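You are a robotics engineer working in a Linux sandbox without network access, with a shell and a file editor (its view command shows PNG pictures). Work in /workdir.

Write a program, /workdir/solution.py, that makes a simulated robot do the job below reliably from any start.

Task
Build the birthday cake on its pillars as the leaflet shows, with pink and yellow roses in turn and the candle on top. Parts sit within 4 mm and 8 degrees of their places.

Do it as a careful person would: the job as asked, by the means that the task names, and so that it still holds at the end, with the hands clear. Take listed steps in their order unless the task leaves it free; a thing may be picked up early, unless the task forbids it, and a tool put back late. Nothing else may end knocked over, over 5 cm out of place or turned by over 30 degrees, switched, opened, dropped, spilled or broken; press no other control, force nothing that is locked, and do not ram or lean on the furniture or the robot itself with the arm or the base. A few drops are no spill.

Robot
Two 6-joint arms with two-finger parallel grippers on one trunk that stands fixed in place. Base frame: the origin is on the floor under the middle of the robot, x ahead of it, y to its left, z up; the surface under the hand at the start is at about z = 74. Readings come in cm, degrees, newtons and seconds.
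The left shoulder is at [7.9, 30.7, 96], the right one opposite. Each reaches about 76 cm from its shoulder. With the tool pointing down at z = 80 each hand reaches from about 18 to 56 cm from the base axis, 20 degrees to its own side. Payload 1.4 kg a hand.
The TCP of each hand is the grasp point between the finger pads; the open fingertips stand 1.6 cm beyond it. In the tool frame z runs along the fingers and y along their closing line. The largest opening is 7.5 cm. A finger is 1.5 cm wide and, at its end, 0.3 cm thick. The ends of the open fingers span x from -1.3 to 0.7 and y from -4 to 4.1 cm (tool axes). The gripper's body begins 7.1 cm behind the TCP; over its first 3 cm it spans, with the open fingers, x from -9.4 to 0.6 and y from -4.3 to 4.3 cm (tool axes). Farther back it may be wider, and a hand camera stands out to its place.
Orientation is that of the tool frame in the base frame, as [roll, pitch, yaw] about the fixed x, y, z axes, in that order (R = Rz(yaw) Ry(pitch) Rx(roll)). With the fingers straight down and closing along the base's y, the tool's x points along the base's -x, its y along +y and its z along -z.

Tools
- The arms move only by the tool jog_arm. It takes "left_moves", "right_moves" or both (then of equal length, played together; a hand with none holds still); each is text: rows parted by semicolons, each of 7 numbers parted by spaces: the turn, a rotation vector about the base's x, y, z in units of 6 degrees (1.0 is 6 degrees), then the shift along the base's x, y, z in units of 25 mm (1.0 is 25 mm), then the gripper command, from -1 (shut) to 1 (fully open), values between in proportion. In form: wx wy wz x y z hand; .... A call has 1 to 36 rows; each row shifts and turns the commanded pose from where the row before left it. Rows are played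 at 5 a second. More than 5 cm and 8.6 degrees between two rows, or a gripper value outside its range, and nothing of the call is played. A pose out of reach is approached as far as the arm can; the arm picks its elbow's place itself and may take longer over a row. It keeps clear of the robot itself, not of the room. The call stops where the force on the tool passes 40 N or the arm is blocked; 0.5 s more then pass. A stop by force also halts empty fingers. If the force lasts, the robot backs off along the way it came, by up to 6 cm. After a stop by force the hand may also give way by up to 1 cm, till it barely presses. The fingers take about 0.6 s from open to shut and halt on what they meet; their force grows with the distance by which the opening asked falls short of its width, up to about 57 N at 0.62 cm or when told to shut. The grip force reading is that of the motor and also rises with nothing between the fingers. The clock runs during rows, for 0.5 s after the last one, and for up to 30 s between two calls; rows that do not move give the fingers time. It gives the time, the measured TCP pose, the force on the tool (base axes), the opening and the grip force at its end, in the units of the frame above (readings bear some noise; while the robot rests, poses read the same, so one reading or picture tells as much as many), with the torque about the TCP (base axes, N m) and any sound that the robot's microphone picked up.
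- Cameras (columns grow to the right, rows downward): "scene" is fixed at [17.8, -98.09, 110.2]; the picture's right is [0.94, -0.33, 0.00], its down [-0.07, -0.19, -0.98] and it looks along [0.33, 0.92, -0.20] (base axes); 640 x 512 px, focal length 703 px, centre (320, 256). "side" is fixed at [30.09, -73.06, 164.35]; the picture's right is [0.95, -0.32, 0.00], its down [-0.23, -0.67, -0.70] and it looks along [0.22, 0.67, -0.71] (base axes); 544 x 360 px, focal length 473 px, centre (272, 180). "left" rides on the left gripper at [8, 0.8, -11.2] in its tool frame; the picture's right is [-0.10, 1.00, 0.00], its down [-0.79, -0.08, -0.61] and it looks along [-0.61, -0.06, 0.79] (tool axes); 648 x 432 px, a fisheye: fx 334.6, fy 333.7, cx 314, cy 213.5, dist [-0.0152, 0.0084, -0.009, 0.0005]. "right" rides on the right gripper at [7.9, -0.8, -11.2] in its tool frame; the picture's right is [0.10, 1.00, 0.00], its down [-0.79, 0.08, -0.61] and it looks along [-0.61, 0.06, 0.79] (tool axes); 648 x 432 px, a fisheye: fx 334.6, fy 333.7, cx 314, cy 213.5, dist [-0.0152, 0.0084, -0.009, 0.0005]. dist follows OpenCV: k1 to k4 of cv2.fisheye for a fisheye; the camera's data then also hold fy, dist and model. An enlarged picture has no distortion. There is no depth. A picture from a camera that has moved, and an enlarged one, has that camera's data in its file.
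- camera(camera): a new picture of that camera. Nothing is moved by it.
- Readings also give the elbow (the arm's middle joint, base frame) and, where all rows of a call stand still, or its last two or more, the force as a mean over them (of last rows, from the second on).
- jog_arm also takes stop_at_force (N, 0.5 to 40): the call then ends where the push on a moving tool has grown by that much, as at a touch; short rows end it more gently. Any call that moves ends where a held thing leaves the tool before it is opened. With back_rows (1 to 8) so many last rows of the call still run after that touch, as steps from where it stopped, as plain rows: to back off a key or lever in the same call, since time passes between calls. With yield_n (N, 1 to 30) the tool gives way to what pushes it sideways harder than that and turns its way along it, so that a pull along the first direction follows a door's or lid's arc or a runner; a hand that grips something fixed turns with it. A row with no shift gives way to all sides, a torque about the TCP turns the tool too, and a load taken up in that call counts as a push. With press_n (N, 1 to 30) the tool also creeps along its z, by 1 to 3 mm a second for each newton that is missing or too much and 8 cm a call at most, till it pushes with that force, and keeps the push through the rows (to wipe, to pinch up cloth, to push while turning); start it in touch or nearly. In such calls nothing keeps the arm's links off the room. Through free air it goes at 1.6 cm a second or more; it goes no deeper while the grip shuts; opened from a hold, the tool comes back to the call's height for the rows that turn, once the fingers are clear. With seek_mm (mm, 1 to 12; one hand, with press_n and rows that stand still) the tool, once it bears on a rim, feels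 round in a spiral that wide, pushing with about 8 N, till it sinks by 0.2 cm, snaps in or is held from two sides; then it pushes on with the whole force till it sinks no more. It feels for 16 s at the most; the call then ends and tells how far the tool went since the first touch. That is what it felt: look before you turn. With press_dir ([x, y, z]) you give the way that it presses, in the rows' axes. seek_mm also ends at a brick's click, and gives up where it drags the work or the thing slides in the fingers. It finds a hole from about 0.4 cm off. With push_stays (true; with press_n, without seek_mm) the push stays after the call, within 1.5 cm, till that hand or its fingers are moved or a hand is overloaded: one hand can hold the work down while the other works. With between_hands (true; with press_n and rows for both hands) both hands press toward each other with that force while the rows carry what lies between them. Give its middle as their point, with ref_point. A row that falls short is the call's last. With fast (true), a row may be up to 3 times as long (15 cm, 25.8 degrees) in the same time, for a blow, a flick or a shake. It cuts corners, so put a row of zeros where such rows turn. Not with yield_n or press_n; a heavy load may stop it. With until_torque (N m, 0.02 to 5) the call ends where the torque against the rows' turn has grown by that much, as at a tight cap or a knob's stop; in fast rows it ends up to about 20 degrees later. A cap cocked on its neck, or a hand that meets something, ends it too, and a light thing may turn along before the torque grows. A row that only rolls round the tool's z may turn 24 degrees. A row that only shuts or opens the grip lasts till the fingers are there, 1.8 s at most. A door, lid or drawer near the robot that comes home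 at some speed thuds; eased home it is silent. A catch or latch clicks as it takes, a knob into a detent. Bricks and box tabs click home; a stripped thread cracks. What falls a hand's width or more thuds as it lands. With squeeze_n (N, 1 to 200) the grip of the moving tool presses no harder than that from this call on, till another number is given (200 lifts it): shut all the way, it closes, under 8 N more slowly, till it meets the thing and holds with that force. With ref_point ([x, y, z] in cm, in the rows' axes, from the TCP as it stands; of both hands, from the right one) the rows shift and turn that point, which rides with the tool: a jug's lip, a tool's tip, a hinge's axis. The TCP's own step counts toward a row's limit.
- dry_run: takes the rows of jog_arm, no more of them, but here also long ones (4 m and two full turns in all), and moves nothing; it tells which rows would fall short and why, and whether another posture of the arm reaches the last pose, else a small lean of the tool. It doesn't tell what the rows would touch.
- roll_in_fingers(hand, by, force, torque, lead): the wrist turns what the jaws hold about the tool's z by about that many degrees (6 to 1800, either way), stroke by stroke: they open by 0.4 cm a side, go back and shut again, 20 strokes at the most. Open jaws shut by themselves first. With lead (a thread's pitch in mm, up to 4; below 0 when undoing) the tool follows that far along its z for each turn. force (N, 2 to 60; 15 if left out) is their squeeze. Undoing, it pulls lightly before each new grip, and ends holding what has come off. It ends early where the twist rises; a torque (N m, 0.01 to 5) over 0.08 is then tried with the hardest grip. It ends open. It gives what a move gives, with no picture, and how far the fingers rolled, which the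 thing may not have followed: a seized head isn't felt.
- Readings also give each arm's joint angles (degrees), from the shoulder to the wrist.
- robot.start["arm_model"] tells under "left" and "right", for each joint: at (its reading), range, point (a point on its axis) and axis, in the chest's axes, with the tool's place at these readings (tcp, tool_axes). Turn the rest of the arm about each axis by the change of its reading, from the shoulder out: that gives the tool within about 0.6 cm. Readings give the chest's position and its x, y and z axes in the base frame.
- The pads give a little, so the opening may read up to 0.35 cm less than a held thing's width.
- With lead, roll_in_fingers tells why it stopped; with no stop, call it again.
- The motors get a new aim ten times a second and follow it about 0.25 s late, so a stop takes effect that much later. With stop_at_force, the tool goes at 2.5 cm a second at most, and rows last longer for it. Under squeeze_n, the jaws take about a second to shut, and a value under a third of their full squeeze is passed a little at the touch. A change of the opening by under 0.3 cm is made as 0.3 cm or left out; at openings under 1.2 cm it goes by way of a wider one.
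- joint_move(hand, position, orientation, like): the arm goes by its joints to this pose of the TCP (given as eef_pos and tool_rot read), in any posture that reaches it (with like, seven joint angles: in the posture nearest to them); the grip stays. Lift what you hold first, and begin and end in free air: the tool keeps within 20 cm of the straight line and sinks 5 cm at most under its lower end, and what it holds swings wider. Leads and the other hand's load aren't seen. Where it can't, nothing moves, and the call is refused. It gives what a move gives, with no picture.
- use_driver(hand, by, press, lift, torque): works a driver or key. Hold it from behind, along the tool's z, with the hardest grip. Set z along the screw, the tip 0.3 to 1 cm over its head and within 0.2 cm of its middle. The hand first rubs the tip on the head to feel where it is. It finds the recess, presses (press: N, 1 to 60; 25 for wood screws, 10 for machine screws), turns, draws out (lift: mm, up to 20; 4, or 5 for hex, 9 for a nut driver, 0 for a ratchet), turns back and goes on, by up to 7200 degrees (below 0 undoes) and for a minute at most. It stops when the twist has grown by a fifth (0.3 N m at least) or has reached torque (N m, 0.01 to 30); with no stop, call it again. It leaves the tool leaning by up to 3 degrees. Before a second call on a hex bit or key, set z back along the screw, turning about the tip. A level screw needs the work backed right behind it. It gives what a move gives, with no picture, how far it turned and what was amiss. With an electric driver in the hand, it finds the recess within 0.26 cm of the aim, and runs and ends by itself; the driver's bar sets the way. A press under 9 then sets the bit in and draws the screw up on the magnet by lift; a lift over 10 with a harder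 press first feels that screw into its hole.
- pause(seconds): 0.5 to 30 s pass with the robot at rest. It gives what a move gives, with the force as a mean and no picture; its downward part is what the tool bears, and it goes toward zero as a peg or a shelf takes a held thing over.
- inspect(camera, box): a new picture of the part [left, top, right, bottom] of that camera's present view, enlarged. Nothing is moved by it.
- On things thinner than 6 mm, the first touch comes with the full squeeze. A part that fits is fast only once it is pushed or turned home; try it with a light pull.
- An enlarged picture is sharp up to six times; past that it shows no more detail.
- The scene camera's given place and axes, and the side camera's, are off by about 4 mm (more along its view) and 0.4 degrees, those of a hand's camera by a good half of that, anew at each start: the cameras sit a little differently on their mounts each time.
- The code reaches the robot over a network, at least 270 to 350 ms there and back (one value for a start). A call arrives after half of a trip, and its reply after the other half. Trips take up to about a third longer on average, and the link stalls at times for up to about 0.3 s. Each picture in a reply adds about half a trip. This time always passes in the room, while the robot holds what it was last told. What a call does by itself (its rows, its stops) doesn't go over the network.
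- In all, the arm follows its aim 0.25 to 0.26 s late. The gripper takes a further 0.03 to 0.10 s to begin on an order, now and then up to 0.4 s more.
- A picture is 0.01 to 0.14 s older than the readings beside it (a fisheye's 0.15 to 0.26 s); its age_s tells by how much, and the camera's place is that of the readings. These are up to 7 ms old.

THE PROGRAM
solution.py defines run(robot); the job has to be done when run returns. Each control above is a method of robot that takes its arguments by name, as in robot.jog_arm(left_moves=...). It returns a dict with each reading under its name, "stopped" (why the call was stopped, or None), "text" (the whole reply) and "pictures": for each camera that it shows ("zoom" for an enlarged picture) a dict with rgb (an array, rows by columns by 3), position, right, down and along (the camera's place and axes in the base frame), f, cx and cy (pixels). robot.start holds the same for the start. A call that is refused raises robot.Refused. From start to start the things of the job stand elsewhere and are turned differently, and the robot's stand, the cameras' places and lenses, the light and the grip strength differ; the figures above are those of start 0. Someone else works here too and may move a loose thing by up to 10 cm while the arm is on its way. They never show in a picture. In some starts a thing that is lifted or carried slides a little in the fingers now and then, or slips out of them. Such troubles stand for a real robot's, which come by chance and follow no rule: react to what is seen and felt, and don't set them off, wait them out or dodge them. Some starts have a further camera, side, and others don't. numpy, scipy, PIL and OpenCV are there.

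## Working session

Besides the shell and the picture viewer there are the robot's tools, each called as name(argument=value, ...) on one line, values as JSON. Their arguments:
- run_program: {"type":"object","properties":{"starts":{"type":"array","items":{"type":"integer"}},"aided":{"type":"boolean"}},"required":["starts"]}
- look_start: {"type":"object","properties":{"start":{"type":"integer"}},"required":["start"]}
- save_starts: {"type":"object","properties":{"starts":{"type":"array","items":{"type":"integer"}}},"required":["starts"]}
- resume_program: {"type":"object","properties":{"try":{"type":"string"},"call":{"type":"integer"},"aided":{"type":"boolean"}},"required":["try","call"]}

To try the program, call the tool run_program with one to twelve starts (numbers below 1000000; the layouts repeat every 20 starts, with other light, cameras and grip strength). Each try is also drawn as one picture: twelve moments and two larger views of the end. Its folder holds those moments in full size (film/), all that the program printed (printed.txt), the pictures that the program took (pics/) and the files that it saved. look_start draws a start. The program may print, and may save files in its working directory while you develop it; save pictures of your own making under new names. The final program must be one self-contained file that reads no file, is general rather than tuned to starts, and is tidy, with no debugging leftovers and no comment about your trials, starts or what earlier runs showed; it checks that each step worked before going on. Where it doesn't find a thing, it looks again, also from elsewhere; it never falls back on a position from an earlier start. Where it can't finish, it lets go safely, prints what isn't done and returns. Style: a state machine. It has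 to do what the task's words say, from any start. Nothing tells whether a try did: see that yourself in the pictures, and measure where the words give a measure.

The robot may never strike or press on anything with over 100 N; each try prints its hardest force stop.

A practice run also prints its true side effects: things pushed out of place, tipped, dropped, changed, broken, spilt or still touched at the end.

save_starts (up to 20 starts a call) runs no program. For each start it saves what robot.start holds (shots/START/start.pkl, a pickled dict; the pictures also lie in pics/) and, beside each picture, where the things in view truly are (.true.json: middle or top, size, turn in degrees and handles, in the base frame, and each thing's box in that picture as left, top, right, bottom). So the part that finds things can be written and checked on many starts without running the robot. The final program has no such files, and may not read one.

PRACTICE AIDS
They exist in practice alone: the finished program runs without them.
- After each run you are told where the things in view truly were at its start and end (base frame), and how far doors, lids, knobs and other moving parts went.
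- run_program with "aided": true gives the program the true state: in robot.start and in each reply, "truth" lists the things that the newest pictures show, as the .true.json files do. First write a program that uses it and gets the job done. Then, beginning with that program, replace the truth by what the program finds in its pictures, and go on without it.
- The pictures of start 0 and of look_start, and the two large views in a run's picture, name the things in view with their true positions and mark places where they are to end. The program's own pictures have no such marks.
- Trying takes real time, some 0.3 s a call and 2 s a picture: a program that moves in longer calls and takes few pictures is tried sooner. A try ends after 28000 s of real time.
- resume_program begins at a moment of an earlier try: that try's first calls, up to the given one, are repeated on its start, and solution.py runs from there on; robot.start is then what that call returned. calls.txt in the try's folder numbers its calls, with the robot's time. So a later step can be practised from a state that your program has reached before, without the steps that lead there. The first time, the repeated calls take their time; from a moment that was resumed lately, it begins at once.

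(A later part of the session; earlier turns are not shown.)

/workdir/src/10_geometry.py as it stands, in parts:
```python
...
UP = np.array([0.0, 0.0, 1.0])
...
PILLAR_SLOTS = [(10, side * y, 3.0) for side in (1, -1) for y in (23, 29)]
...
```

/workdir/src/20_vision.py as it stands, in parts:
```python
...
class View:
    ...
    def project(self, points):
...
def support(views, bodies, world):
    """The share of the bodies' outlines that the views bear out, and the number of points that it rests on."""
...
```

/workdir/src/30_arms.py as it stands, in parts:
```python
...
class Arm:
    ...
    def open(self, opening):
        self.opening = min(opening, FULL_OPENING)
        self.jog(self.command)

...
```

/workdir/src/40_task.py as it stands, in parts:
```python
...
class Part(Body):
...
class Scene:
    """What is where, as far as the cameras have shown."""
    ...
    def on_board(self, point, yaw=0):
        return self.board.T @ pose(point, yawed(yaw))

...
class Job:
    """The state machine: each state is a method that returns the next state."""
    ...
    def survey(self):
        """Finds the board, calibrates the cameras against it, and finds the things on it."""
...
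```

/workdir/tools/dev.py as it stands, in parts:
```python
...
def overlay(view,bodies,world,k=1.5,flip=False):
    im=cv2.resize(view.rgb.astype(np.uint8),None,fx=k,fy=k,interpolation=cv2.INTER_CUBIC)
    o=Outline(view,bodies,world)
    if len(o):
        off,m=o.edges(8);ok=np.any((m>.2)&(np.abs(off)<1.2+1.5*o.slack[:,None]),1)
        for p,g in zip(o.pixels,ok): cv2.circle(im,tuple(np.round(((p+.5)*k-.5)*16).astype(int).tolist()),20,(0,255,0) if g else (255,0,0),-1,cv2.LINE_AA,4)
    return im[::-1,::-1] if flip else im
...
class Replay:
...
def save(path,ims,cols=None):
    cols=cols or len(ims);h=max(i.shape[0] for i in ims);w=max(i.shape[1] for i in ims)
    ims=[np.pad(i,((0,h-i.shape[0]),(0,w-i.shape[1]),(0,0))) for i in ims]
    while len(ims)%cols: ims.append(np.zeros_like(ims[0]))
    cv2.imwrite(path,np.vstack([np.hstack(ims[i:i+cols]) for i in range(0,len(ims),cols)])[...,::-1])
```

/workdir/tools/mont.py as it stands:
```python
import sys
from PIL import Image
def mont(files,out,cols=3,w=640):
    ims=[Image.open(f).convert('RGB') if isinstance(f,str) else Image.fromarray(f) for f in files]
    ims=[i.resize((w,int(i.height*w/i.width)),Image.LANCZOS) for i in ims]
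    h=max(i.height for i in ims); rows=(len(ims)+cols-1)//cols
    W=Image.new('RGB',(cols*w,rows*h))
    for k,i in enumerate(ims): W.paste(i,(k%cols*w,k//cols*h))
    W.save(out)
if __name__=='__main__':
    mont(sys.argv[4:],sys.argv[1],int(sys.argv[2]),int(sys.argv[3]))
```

```bash
cd /workdir; for s in 2 3 4; do grep "best" runs/007_start$s/log.txt | grep -v "share 0.00" | cut -c1-130; done; ls runs/007_start1/pics | wc -l; du -sh runs/007_start1
```

```text
    best board [54.98 -0.54 74.41] yaw 0.3 lean 0.5 share 0.80 
    best cake [53.62 -0.07 81.96] yaw -0.0 lean 0.0 share 0.71 est-true [ 0.32 -0.07 -0.04] tilt 0 yaw -90.0
    best cake [53.62 -0.07 81.97] yaw -0.9 lean 0.0 share 0.71 est-true [ 0.32 -0.07 -0.03] tilt 0 yaw -90.0
    best top tier [ 55.65 -19.08  74.76] yaw -0.0 lean 0.0 share 0.86 est-true [ 0.35 -0.08  0.01] tilt 0 yaw -90.0
    best plate [55.71 21.96 75.97] yaw -0.0 lean 0.0 share 0.92 est-true [ 0.41 -0.04  0.02] tilt 0 yaw -90.0
    best plate [55.71 21.95 75.97] yaw 3.8 lean 0.0 share 0.89 est-true [ 0.41 -0.05  0.02] tilt 0 yaw -90.0
    best pillar [65.69 22.95 74.76] yaw -0.1 lean 0.2 share 0.41 est-true [ 0.37 -0.06  0.01] tilt 0 yaw -90.0
    best pillar [65.69 28.97 74.76] yaw -0.0 lean 0.6 share 0.30 est-true [0.34 0.   0.01] tilt 0 yaw -90.0
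    best pillar [ 65.65 -23.07  74.76] yaw -0.0 lean 0.1 share 0.51 est-true [ 0.35 -0.05  0.01] tilt 0 yaw -90.0
    best pillar [ 65.65 -29.11  74.76] yaw -0.1 lean 0.5 share 0.69 est-true [ 0.35 -0.16  0.01] tilt 0 yaw -90.0
    best pink rose [45.67 15.92 75.15] yaw -0.1 lean 0.4 share 0.88 est-true [ 0.36 -0.09 -0.05] tilt 0 yaw -90.0
    best yellow rose [45.72 15.97 75.16] yaw -0.0 lean 0.0 share 0.02 est-true [ 0.42 -0.03 -0.04] tilt 0 yaw -90.0
    best yellow rose [45.68 22.44 75.15] yaw -0.1 lean 0.3 share 0.85 est-true [ 0.38 -0.07 -0.05] tilt 0 yaw -90.0
    best pink rose [45.68 28.94 75.15] yaw -0.1 lean 0.4 share 0.89 est-true [ 0.37 -0.06 -0.05] tilt 0 yaw -90.0
    best yellow rose [ 45.64 -16.01  75.15] yaw -0.0 lean 0.3 share 0.78 est-true [ 0.33 -0.   -0.05] tilt 0 yaw -90.0
    best pink rose [ 45.62 -22.59  75.14] yaw -0.1 lean 0.7 share 0.84 est-true [ 0.3  -0.1  -0.06] tilt 0 yaw -90.0
    best yellow rose [ 45.64 -29.08  75.14] yaw -0.1 lean 0.5 share 0.86 est-true [ 0.34 -0.09 -0.06] tilt 0 yaw -90.0
    best candle [ 55.68 -29.07  75.36] yaw -0.1 lean 0.3 share 0.85 est-true [ 0.37 -0.08 -0.04] tilt 0 yaw -90.0
    best board [55.51 -0.09 75.26] yaw 0.1 lean 0.4 share 0.82 
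    best cake [53.57  0.01 82.02] yaw 0.2 lean 0.0 share 0.81 est-true [0.27 0.01 0.02] tilt 0 yaw -90.0
    best cake [53.55  0.   82.03] yaw -0.3 lean 0.0 share 0.81 est-true [0.25 0.   0.03] tilt 0 yaw -90.0
    best top tier [ 55.68 -19.05  74.81] yaw 0.2 lean 0.0 share 0.89 est-true [ 0.38 -0.05  0.06] tilt 0 yaw -90.0
    best plate [55.58 21.99 76.02] yaw 0.2 lean 0.0 share 0.92 est-true [ 0.28 -0.01  0.07] tilt 0 yaw -90.0
    best plate [55.57 21.99 76.03] yaw 0.0 lean 0.0 share 0.93 est-true [ 0.27 -0.01  0.08] tilt 0 yaw -90.0
    best pillar [65.58 23.03 74.8 ] yaw 0.2 lean 0.3 share 0.40 est-true [0.28 0.06 0.05] tilt 0 yaw -90.0
    best pillar [65.54 29.04 74.8 ] yaw 0.2 lean 0.3 share 0.33 est-true [0.21 0.05 0.05] tilt 0 yaw -90.0
    best pillar [ 65.76 -22.99  74.8 ] yaw 0.2 lean 0.4 share 0.50 est-true [0.5  0.03 0.05] tilt 0 yaw -90.0
    best pillar [ 65.74 -29.05  74.8 ] yaw 0.2 lean 0.6 share 0.50 est-true [ 0.42 -0.1   0.05] tilt 0 yaw -90.0
    best pink rose [45.56 15.95 75.2 ] yaw 0.2 lean 0.4 share 0.89 est-true [ 0.25 -0.05  0.  ] tilt 0 yaw -90.0
    best yellow rose [45.61 15.96 75.2 ] yaw 0.2 lean 0.0 share 0.02 est-true [ 0.31 -0.04  0.  ] tilt 0 yaw -90.0
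    best yellow rose [45.54 22.45 75.2 ] yaw 0.2 lean 0.4 share 0.81 est-true [ 0.23 -0.05  0.  ] tilt 0 yaw -90.0
    best pink rose [45.52 28.92 75.2 ] yaw 0.2 lean 0.5 share 0.85 est-true [ 0.21 -0.09 -0.  ] tilt 0 yaw -90.0
    best yellow rose [ 45.63 -16.01  75.2 ] yaw 0.2 lean 0.6 share 0.92 est-true [ 0.32 -0.01  0.  ] tilt 0 yaw -90.0
    best pink rose [ 45.67 -22.56  75.2 ] yaw 0.2 lean 0.3 share 0.92 est-true [ 0.36 -0.06  0.  ] tilt 0 yaw -90.0
    best yellow rose [ 45.69 -29.05  75.19] yaw 0.2 lean 0.5 share 0.87 est-true [ 0.38 -0.06 -0.01] tilt 0 yaw -90.0
    best candle [ 55.76 -29.05  75.41] yaw 0.2 lean 0.4 share 0.87 est-true [ 0.44 -0.06  0.01] tilt 0 yaw -90.0
    best board [56.07 -0.58 74.4 ] yaw -0.3 lean 0.6 share 0.85 
    best cake [53.51  0.06 81.83] yaw -0.1 lean 0.0 share 0.77 est-true [ 0.21  0.06 -0.17] tilt 0 yaw -90.0
    best cake [53.5   0.07 81.84] yaw 0.1 lean 0.0 share 0.75 est-true [ 0.2   0.07 -0.16] tilt 0 yaw -90.0
    best top tier [ 55.53 -18.96  74.62] yaw -0.1 lean 0.0 share 0.88 est-true [ 0.23  0.04 -0.13] tilt 0 yaw -90.0
    best plate [55.59 22.09 75.84] yaw -0.1 lean 0.0 share 0.90 est-true [ 0.29  0.09 -0.11] tilt 0 yaw -90.0
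    best plate [55.59 22.09 75.85] yaw 0.1 lean 0.0 share 0.90 est-true [ 0.29  0.09 -0.1 ] tilt 0 yaw -90.0
    best pillar [65.59 23.08 74.63] yaw -0.1 lean 0.3 share 0.58 est-true [ 0.26  0.07 -0.12] tilt 0 yaw -90.0
    best pillar [65.62 29.1  74.63] yaw -0.1 lean 0.3 share 0.22 est-true [ 0.29  0.1  -0.12] tilt 0 yaw -90.0
    best pillar [ 65.55 -22.93  74.63] yaw -0.1 lean 0.3 share 0.59 est-true [ 0.28  0.08 -0.12] tilt 0 yaw -90.0
    best pillar [ 65.56 -28.96  74.63] yaw -0.1 lean 0.1 share 0.62 est-true [ 0.26  0.03 -0.12] tilt 0 yaw -90.0
    best pink rose [45.56 16.09 75.03] yaw -0.1 lean 0.4 share 0.86 est-true [ 0.25  0.08 -0.17] tilt 0 yaw -90.0
    best yellow rose [45.58 22.58 75.02] yaw -0.1 lean 0.3 share 0.89 est-true [ 0.27  0.08 -0.18] tilt 0 yaw -90.0
    best pink rose [45.56 29.1  75.03] yaw -0.1 lean 0.5 share 0.87 est-true [ 0.25  0.1  -0.17] tilt 0 yaw -90.0
    best pink rose [ 45.56 -15.9   75.03] yaw -0.1 lean 0.0 share 0.02 est-true [ 0.26  0.1  -0.17] tilt 0 yaw -90.0
    best yellow rose [ 45.49 -15.9   75.03] yaw -0.1 lean 0.4 share 0.84 est-true [ 0.18  0.09 -0.17] tilt 0 yaw -90.0
    best pink rose [ 45.5  -22.46  75.01] yaw -0.1 lean 0.5 share 0.82 est-true [ 0.2   0.03 -0.19] tilt 0 yaw -90.0
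    best yellow rose [ 45.54 -22.4   75.03] yaw -0.1 lean 0.0 share 0.01 est-true [ 0.25  0.1  -0.17] tilt 0 yaw -90.0
    best yellow rose [ 45.53 -28.94  75.02] yaw -0.1 lean 0.4 share 0.88 est-true [ 0.23  0.05 -0.18] tilt 0 yaw -90.0
    best candle [ 55.54 -28.94  75.23] yaw -0.1 lean 0.5 share 0.85 est-true [ 0.22  0.04 -0.17] tilt 0 yaw -90.0
464
158M	runs/007_start1
```

View /workdir/runs/007_start1/film.png

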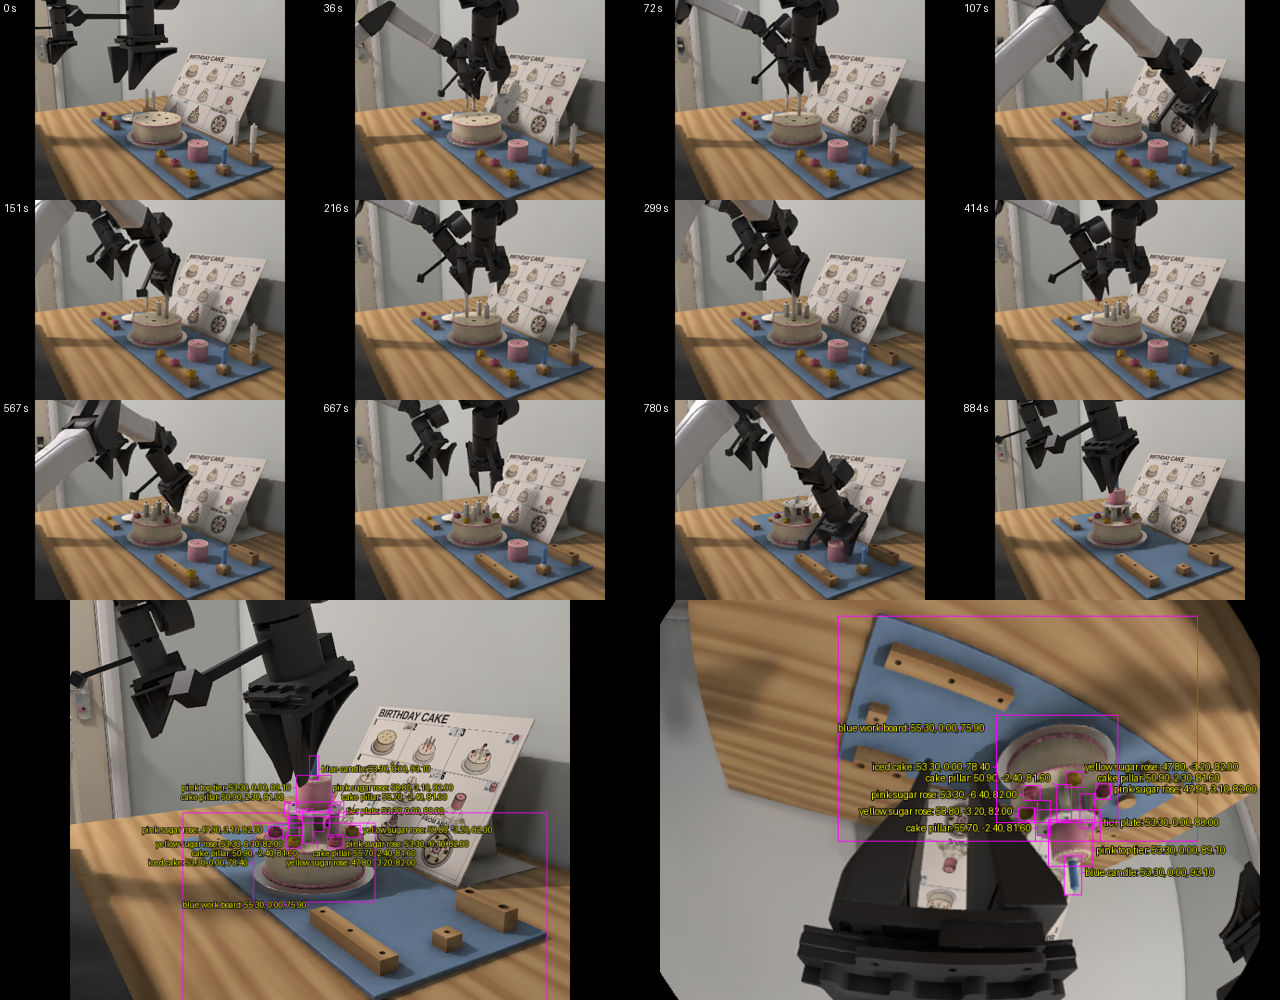

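```bash
cd /workdir && grep -c . runs/007_start1/log.txt; grep "measure\|^ALIGN\|!!" runs/007_start1/log.txt | sed 's/cake \[[^]]*\]//; s/yaw [-0-9.]* local/local/' | cut -c1-190
```

```text
810
ALIGN t=56.5 call=34 cpu=12 pillar [ 2.4  2.4 -6. ] left bearing -31 tilt 44
    measure off [ 0.12 -0.11  7.43] lean 0.9 local [ 5.84 -0.05  6.29]  0.0 ['0.90/21', '0.78/50', '0.61/49'] est-true [ 0.37  0.32 -0.42] tilt 1 yaw -125.0 o007
    measure off [0.09 0.05 6.32] lean 0.6 local [ 5.83 -0.03  6.29]  -0.0 ['0.73/26', '0.64/61', '0.81/63'] est-true [ 0.35  0.3  -0.43] tilt 0 yaw -125.0 o008
    measure off [-0.01  0.01  6.35] lean 0.3 local [ 5.83 -0.02  6.28]  -0.0 ['0.74/27', '0.65/62', '0.81/64'] est-true [ 0.32  0.37 -0.39] tilt 0 yaw -125.0 o009
ALIGN t=122.0 call=79 cpu=19 pillar [ 2.4 -2.4 -6. ] right bearing 26 tilt 42
    measure off [ 0.14 -0.01  7.23] lean 3.8 local [ 6.15 -0.06  6.39]  -0.1 ['0.70/23', '0.94/54', '0.83/46'] est-true [ 0.25  0.29 -0.42] tilt 4 yaw -61.0 o015
    measure off [-0.08  0.02  6.51] lean 0.3 local [ 6.16 -0.06  6.39]  -0.0 ['0.77/26', '0.92/59', '0.84/61'] est-true [ 0.27  0.27 -0.42] tilt 0 yaw -60.0 o016
    measure off [-0.1  -0.1   6.13] lean 0.2 local [ 6.16 -0.04  6.4 ]  -0.0 ['0.58/26', '0.91/65', '0.82/65'] est-true [ 0.24  0.22 -0.4 ] tilt 0 yaw -60.0 o017
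    measure off [ 0.07 -0.    6.39] lean 0.3 local [ 6.16 -0.03  6.4 ]  -0.0 ['0.80/25', '0.90/59', '0.78/59'] est-true [ 0.21  0.19 -0.44] tilt 0 yaw -60.0 o018
ALIGN t=200.0 call=134 cpu=27 pillar [-2.4  2.4 -6. ] left bearing -19 tilt 37
    measure off [-0.13 -0.27  7.08] lean 1.8 local [5.42 0.08 6.79]  -0.0 ['0.85/39', '0.89/87', '0.50/38'] est-true [ 0.28  0.2  -0.37] tilt 2 yaw -109.0 o024
    measure off [-0.19 -0.04  6.25] lean 0.7 local [5.43 0.05 6.79]  -0.1 ['0.88/42', '0.89/94', '0.64/42'] est-true [ 0.25  0.11 -0.42] tilt 1 yaw -108.0 o025
    measure off [0.05 0.26 6.34] lean 0.2 local [5.43 0.03 6.78]  -0.1 ['0.84/31', '0.96/72', '0.64/42'] est-true [ 0.25  0.23 -0.43] tilt 0 yaw -108.0 o026
    measure off [ 0.09 -0.04  6.4 ] lean 0.4 local [5.42 0.07 6.8 ]  -0.0 ['0.85/40', '0.93/90', '0.64/45'] est-true [ 0.32  0.19 -0.47] tilt 0 yaw -108.0 o027
    measure off [-0.03 -0.07  6.4 ] lean 0.4 local [5.42 0.06 6.8 ]  -0.0 ['0.85/40', '0.89/91', '0.66/44'] est-true [ 0.3   0.16 -0.48] tilt 0 yaw -108.0 o028
ALIGN t=285.7 call=196 cpu=37 pillar [-2.4 -2.4 -6. ] right bearing 19 tilt 39
    measure off [-0.01  0.34  7.08] lean 0.9 local [ 5.67 -0.02  6.9 ]  0.0 ['0.90/40', '0.92/84', '0.56/52'] est-true [ 0.25  0.23 -0.49] tilt 1 yaw -71.0 o034
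    measure off [-0.06 -0.11  6.29] lean 0.4 local [ 5.69 -0.    6.89]  0.0 ['0.88/40', '0.90/91', '0.61/64'] est-true [ 0.26  0.17 -0.48] tilt 0 yaw -72.0 o035
    measure off [ 0.08 -0.04  6.37] lean 0.2 local [ 5.68 -0.    6.9 ]  0.1 ['0.82/40', '0.90/89', '0.63/60'] est-true [ 0.35  0.22 -0.5 ] tilt 0 yaw -72.0 o036
    measure off [0.06 0.   6.45] lean 0.2 local [5.69 0.   6.89]  0.1 ['0.83/42', '0.90/89', '0.61/59'] est-true [ 0.34  0.15 -0.43] tilt 0 yaw -72.0 o037
ALIGN t=360.6 call=247 cpu=48 pink rose [ 5.5  3.1 -1.6] left bearing 6 tilt 36
    measure off [0.53 0.13 2.73] lean 0.4 local [1.67 0.01 3.15]  0.2 ['1.00/16', '0.92/26', '1.00/15'] est-true [ 0.28  0.17 -0.49] tilt 3 yaw -105.0 o043
    measure off [0.06 0.02 1.82] lean 1.1 local [1.61 0.03 3.26]  0.2 ['0.88/8', '0.88/17', '1.00/9'] est-true [ 0.34  0.2  -0.51] tilt 3 yaw -105.0 o044
ALIGN t=415.9 call=286 cpu=55 pink rose [-5.5  3.1 -1.6] left bearing -12 tilt 31
    measure off [ 0.33 -0.01  2.64] lean 0.8 local [ 1.6  -0.01  3.24]  -0.0 ['0.97/39', '0.98/54', '0.54/37'] est-true [ 0.25  0.17 -0.49] tilt 3 yaw -121.0 o051
    measure off [0.05 0.1  1.82] lean 0.4 local [ 1.58 -0.02  3.26]  -0.0 ['0.93/46', '0.95/66', '0.62/40'] est-true [ 0.26  0.21 -0.51] tilt 3 yaw -121.0 o052
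    measure off [0.09 0.06 2.03] lean 0.5 local [ 1.58 -0.03  3.27]  -0.1 ['0.86/44', '0.91/65', '0.55/38'] est-true [ 0.3   0.17 -0.51] tilt 3 yaw -120.0 o053
    measure off [-0.01 -0.05  1.9 ] lean 0.9 local [ 1.6  -0.04  3.29]  -0.0 ['0.89/38', '1.00/65', '0.62/39'] est-true [ 0.22  0.15 -0.54] tilt 2 yaw -121.0 o054
ALIGN t=478.4 call=332 cpu=64 pink rose [-0.  -6.3 -1.6] right bearing 44 tilt 32
    measure off [0.14 0.03 2.72] lean 1.1 local [1.61 0.04 3.29]  0.1 ['0.88/41', '0.97/59', '0.78/37'] est-true [ 0.31  0.27 -0.51] tilt 3 yaw -62.0 o060
    measure off [0.01 0.11 1.87] lean 0.4 local [1.57 0.04 3.36]  0.1 ['0.89/37', '0.90/63', '0.96/25'] est-true [ 0.27  0.23 -0.55] tilt 2 yaw -61.0 o061
    measure off [0.04 0.06 2.01] lean 0.5 local [1.53 0.05 3.37]  0.0 ['0.83/41', '0.97/59', '0.88/26'] est-true [ 0.3   0.26 -0.51] tilt 2 yaw -61.0 o062
ALIGN t=531.9 call=369 cpu=74 yellow rose [ 5.5 -3.2 -1.6] right bearing -8 tilt 37
    measure off [0.12 0.27 2.48] lean 3.4 local [ 1.71 -0.02  3.33]  -0.1 ['1.00/14', '1.00/24', '0.70/23'] est-true [ 0.29  0.09 -0.45] tilt 5 yaw -157.0 o068
    measure off [0.08 0.28 1.64] lean 0.6 local [1.76 0.01 3.31]  -0.2 ['0.88/8', '1.00/9', '0.62/8'] est-true [ 0.31  0.17 -0.51] tilt 5 yaw -157.0 o069
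    measure off [-0.18  0.01  2.01] lean 1.5 local [1.77 0.02 3.22]  -0.2 ['0.93/14', '0.94/18', '0.86/14'] est-true [ 0.28  0.22 -0.44] tilt 5 yaw -157.0 o070
    measure off [-0.03 -0.17  2.35] lean 1.2 local [1.75 0.01 3.23]  -0.1 ['0.94/16', '0.96/27', '0.88/17'] est-true [ 0.26  0.13 -0.5 ] tilt 3 yaw -157.0 o071
    measure off [0.09 0.08 1.54] lean 0.0 local [1.76 0.02 3.29]  -0.2 ['1.00/10', '1.00/16', '0.78/9'] est-true [ 0.32  0.19 -0.52] tilt 4 yaw -157.0 o072
    measure off [-0.19 -0.    1.74] lean 0.4 local [1.75 0.04 3.28]  -0.2 ['1.00/11', '1.00/16', '0.92/12'] est-true [ 0.33  0.2  -0.52] tilt 4 yaw -157.0 o073
ALIGN t=641.0 call=455 cpu=89 yellow rose [-5.5 -3.2 -1.6] right bearing 12 tilt 33
    measure off [ 0.03 -0.14  2.84] lean 1.5 local [1.58 0.04 3.41]  0.1 ['0.94/35', '0.91/47', '0.80/44'] est-true [ 0.25  0.24 -0.52] tilt 2 yaw -39.0 o081
    measure off [ 0.07 -0.03  1.83] lean 0.8 local [1.56 0.06 3.45]  0.0 ['0.93/43', '0.95/64', '0.75/44'] est-true [ 0.28  0.18 -0.52] tilt 1 yaw -39.0 o082
ALIGN t=690.5 call=489 cpu=96 yellow rose [ 0.   6.3 -1.6] left bearing -44 tilt 32
    measure off [ 0.3  -0.09  2.47] lean 1.9 local [1.49 0.03 3.39]  0.0 ['0.95/40', '0.94/62', '0.91/23'] est-true [ 0.34  0.12 -0.46] tilt 3 yaw -94.0 o088
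    measure off [-0.07  0.01  1.88] lean 0.4 local [1.47 0.03 3.4 ]  0.1 ['0.93/42', '0.95/63', '0.94/18'] est-true [ 0.32  0.16 -0.45] tilt 2 yaw -93.0 o089
ALIGN t=734.5 call=520 cpu=103 plate [0.  0.  4.5] left bearing -35 tilt 34
    measure off [ 0.15 -0.14  1.78] lean 1.3 local [ 1.23 -0.01  1.99]  0.1 ['0.93/70', '0.91/106', '0.93/68'] est-true [ 0.27  0.2  -0.39] tilt 1 yaw -90.0 o095
    measure off [0.02 0.18 1.13] lean 0.4 local [ 1.22 -0.02  2.01]  0.1 ['0.95/63', '0.98/101', '0.98/64'] est-true [ 0.31  0.1  -0.35] tilt 0 yaw -90.0 o096
    measure off [-0.04 -0.01  1.11] lean 0.4 local [ 1.22 -0.02  2.  ]  0.1 ['0.95/63', '0.96/99', '0.98/64'] est-true [ 0.33  0.12 -0.37] tilt 0 yaw -90.0 o097
ALIGN t=803.5 call=570 cpu=113 top tier [0.  0.  0.4] right bearing 32 tilt 34
    measure off [-0.69 -0.41  4.08] lean 2.3 local [ 1.92 -0.1   2.95]  0.1 ['0.80/59', '0.74/98', '0.99/90'] est-true [ 0.3   0.13 -0.35] tilt 2 yaw -71.0 o105
    measure off [ 0.04 -0.05  3.17] lean 0.5 local [ 1.92 -0.11  2.93]  0.0 ['0.77/60', '0.71/96', '0.96/92'] est-true [ 0.32  0.25 -0.36] tilt 1 yaw -71.0 o106
ALIGN t=857.5 call=607 cpu=119 candle [0.  0.  3.1] right bearing 35 tilt 42
    measure off [0.25 0.36 2.44] lean 2.2 local [2.78 0.02 3.4 ]  0.1 ['0.88/26', '0.95/43', '0.85/27'] est-true [ 0.35  0.27 -0.35] tilt 2 yaw -56.0 o112
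    measure off [0.01 0.03 1.76] lean 0.4 local [2.78 0.03 3.4 ]  0.1 ['0.86/36', '0.95/56', '0.97/33'] est-true [ 0.39  0.26 -0.32] tilt 1 yaw -56.0 o113
```

```bash
cd /workdir && cat > /tmp/a.py <<'E'
exec(open('/workdir/tools/dev.py').read())
ims=[]
old=Scene.find_standing
for n in (2,4):
    r=Replay(f'007_start{n}');j=Job(r)
    V=[]
    def fs(s,views,*a): V[:]=views;return old(s,views,*a)
    Scene.find_standing=fs
    j.survey();s=j.scene
    s.things=[t for t in s.things if t.name!='pillar']
    P=[Part('pillar',s.on_board(np.subtract(q,3*UP))) for q in PILLAR_SLOTS];s.things+=P
    for p in P:print(["%.2f/%d"%support([v],[p],s.world) for v in V])
    for v in V:
        im=overlay(v,P,s.world,3);c=(v.project(P[0].position+(0,3,6))*3).astype(int)
        im=np.pad(im,((250,250),(250,250),(0,0)))[c[1]:c[1]+500,c[0]+20:c[0]+480]
        ims.append(im[::-1,::-1] if v.camera.parent is not None else im)
save('/tmp/o.png',ims,4)
E
python3 /tmp/a.py
```

```text
['0.33/3', '0.33/3', '0.50/2', '1.00/2']
['1.00/1', '0.50/2', '0.00/0', '0.50/2']
['0.83/18', '0.40/5', '1.00/1', '0.50/2']
['0.86/21', '0.40/5', '0.00/1', '1.00/1']
['0.75/4', '0.67/6', '1.00/1', '0.00/0']
['0.00/0', '0.50/2', '0.50/2', '0.00/0']
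['0.82/11', '0.75/4', '0.00/0', '0.50/2']
['0.92/12', '0.75/4', '0.00/0', '0.00/0']
```

View /tmp/o.png

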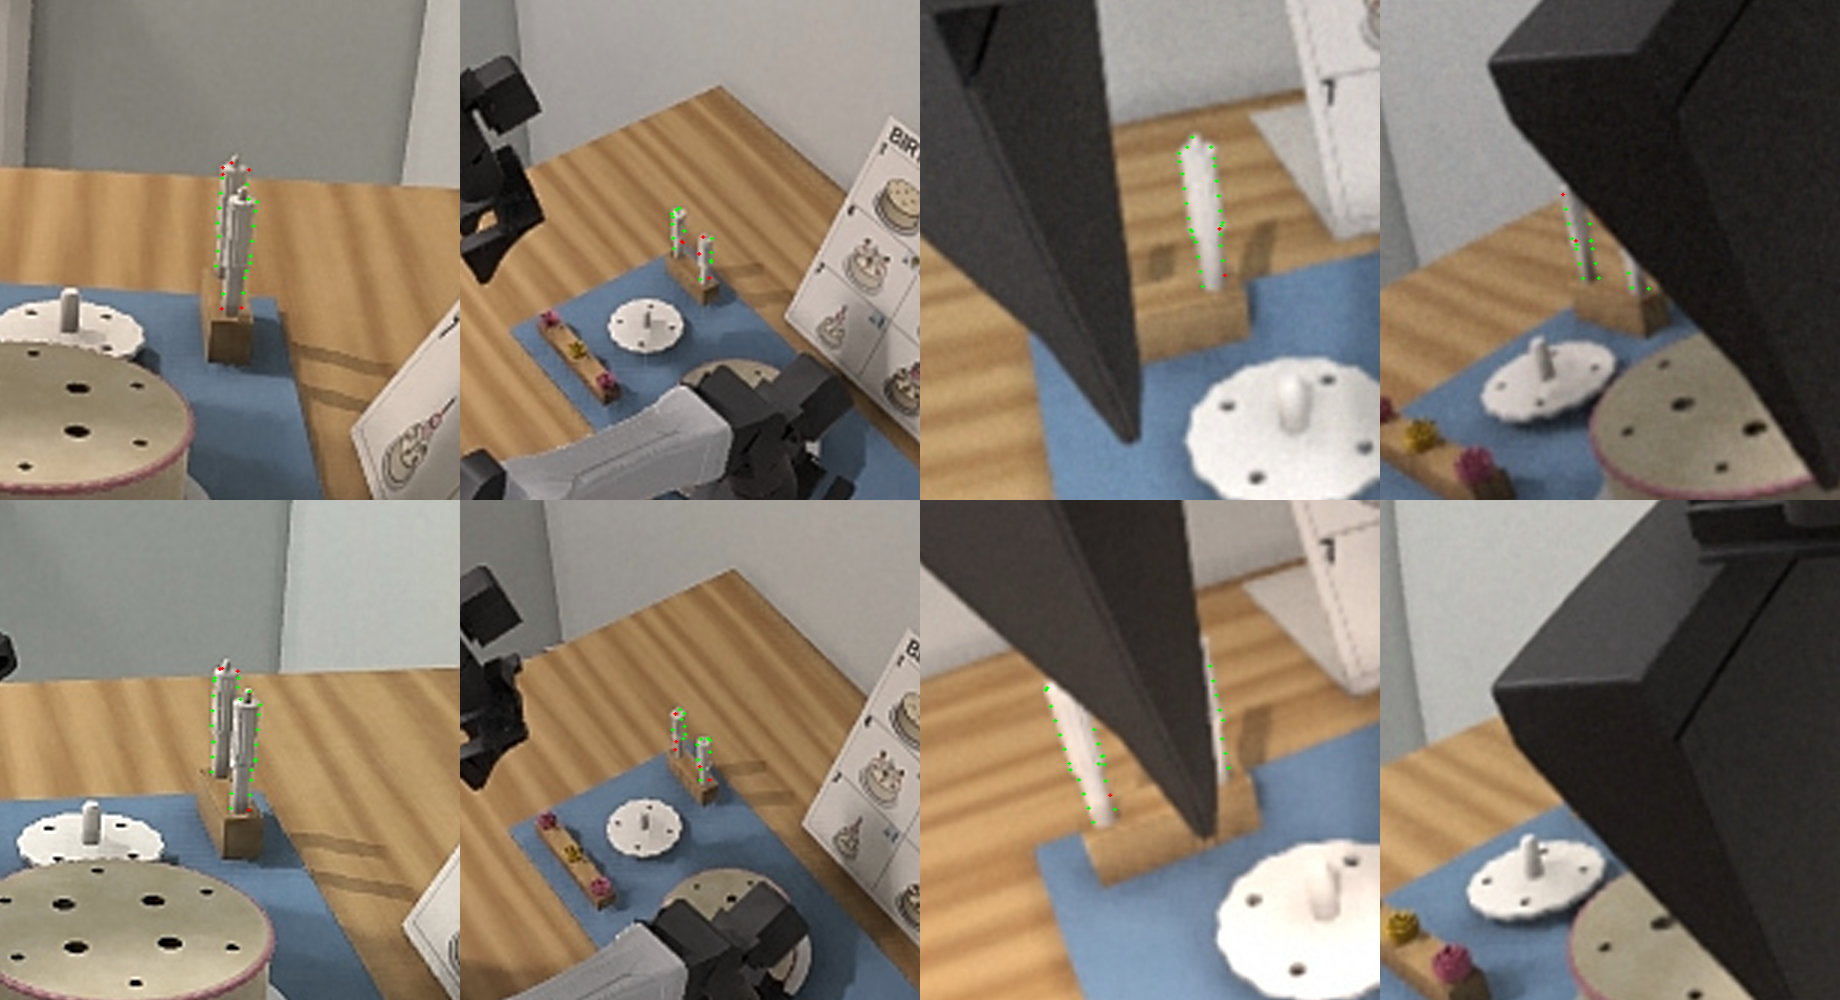

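```bash
cd /workdir/runs/007_start1 && python3 -c "
import cv2,numpy as np
cv2.imwrite('/tmp/o.png',np.vstack([cv2.imread(f'o{n:03d}.jpg') for n in (43,52,70)]))"
```

```text
(no output)
```

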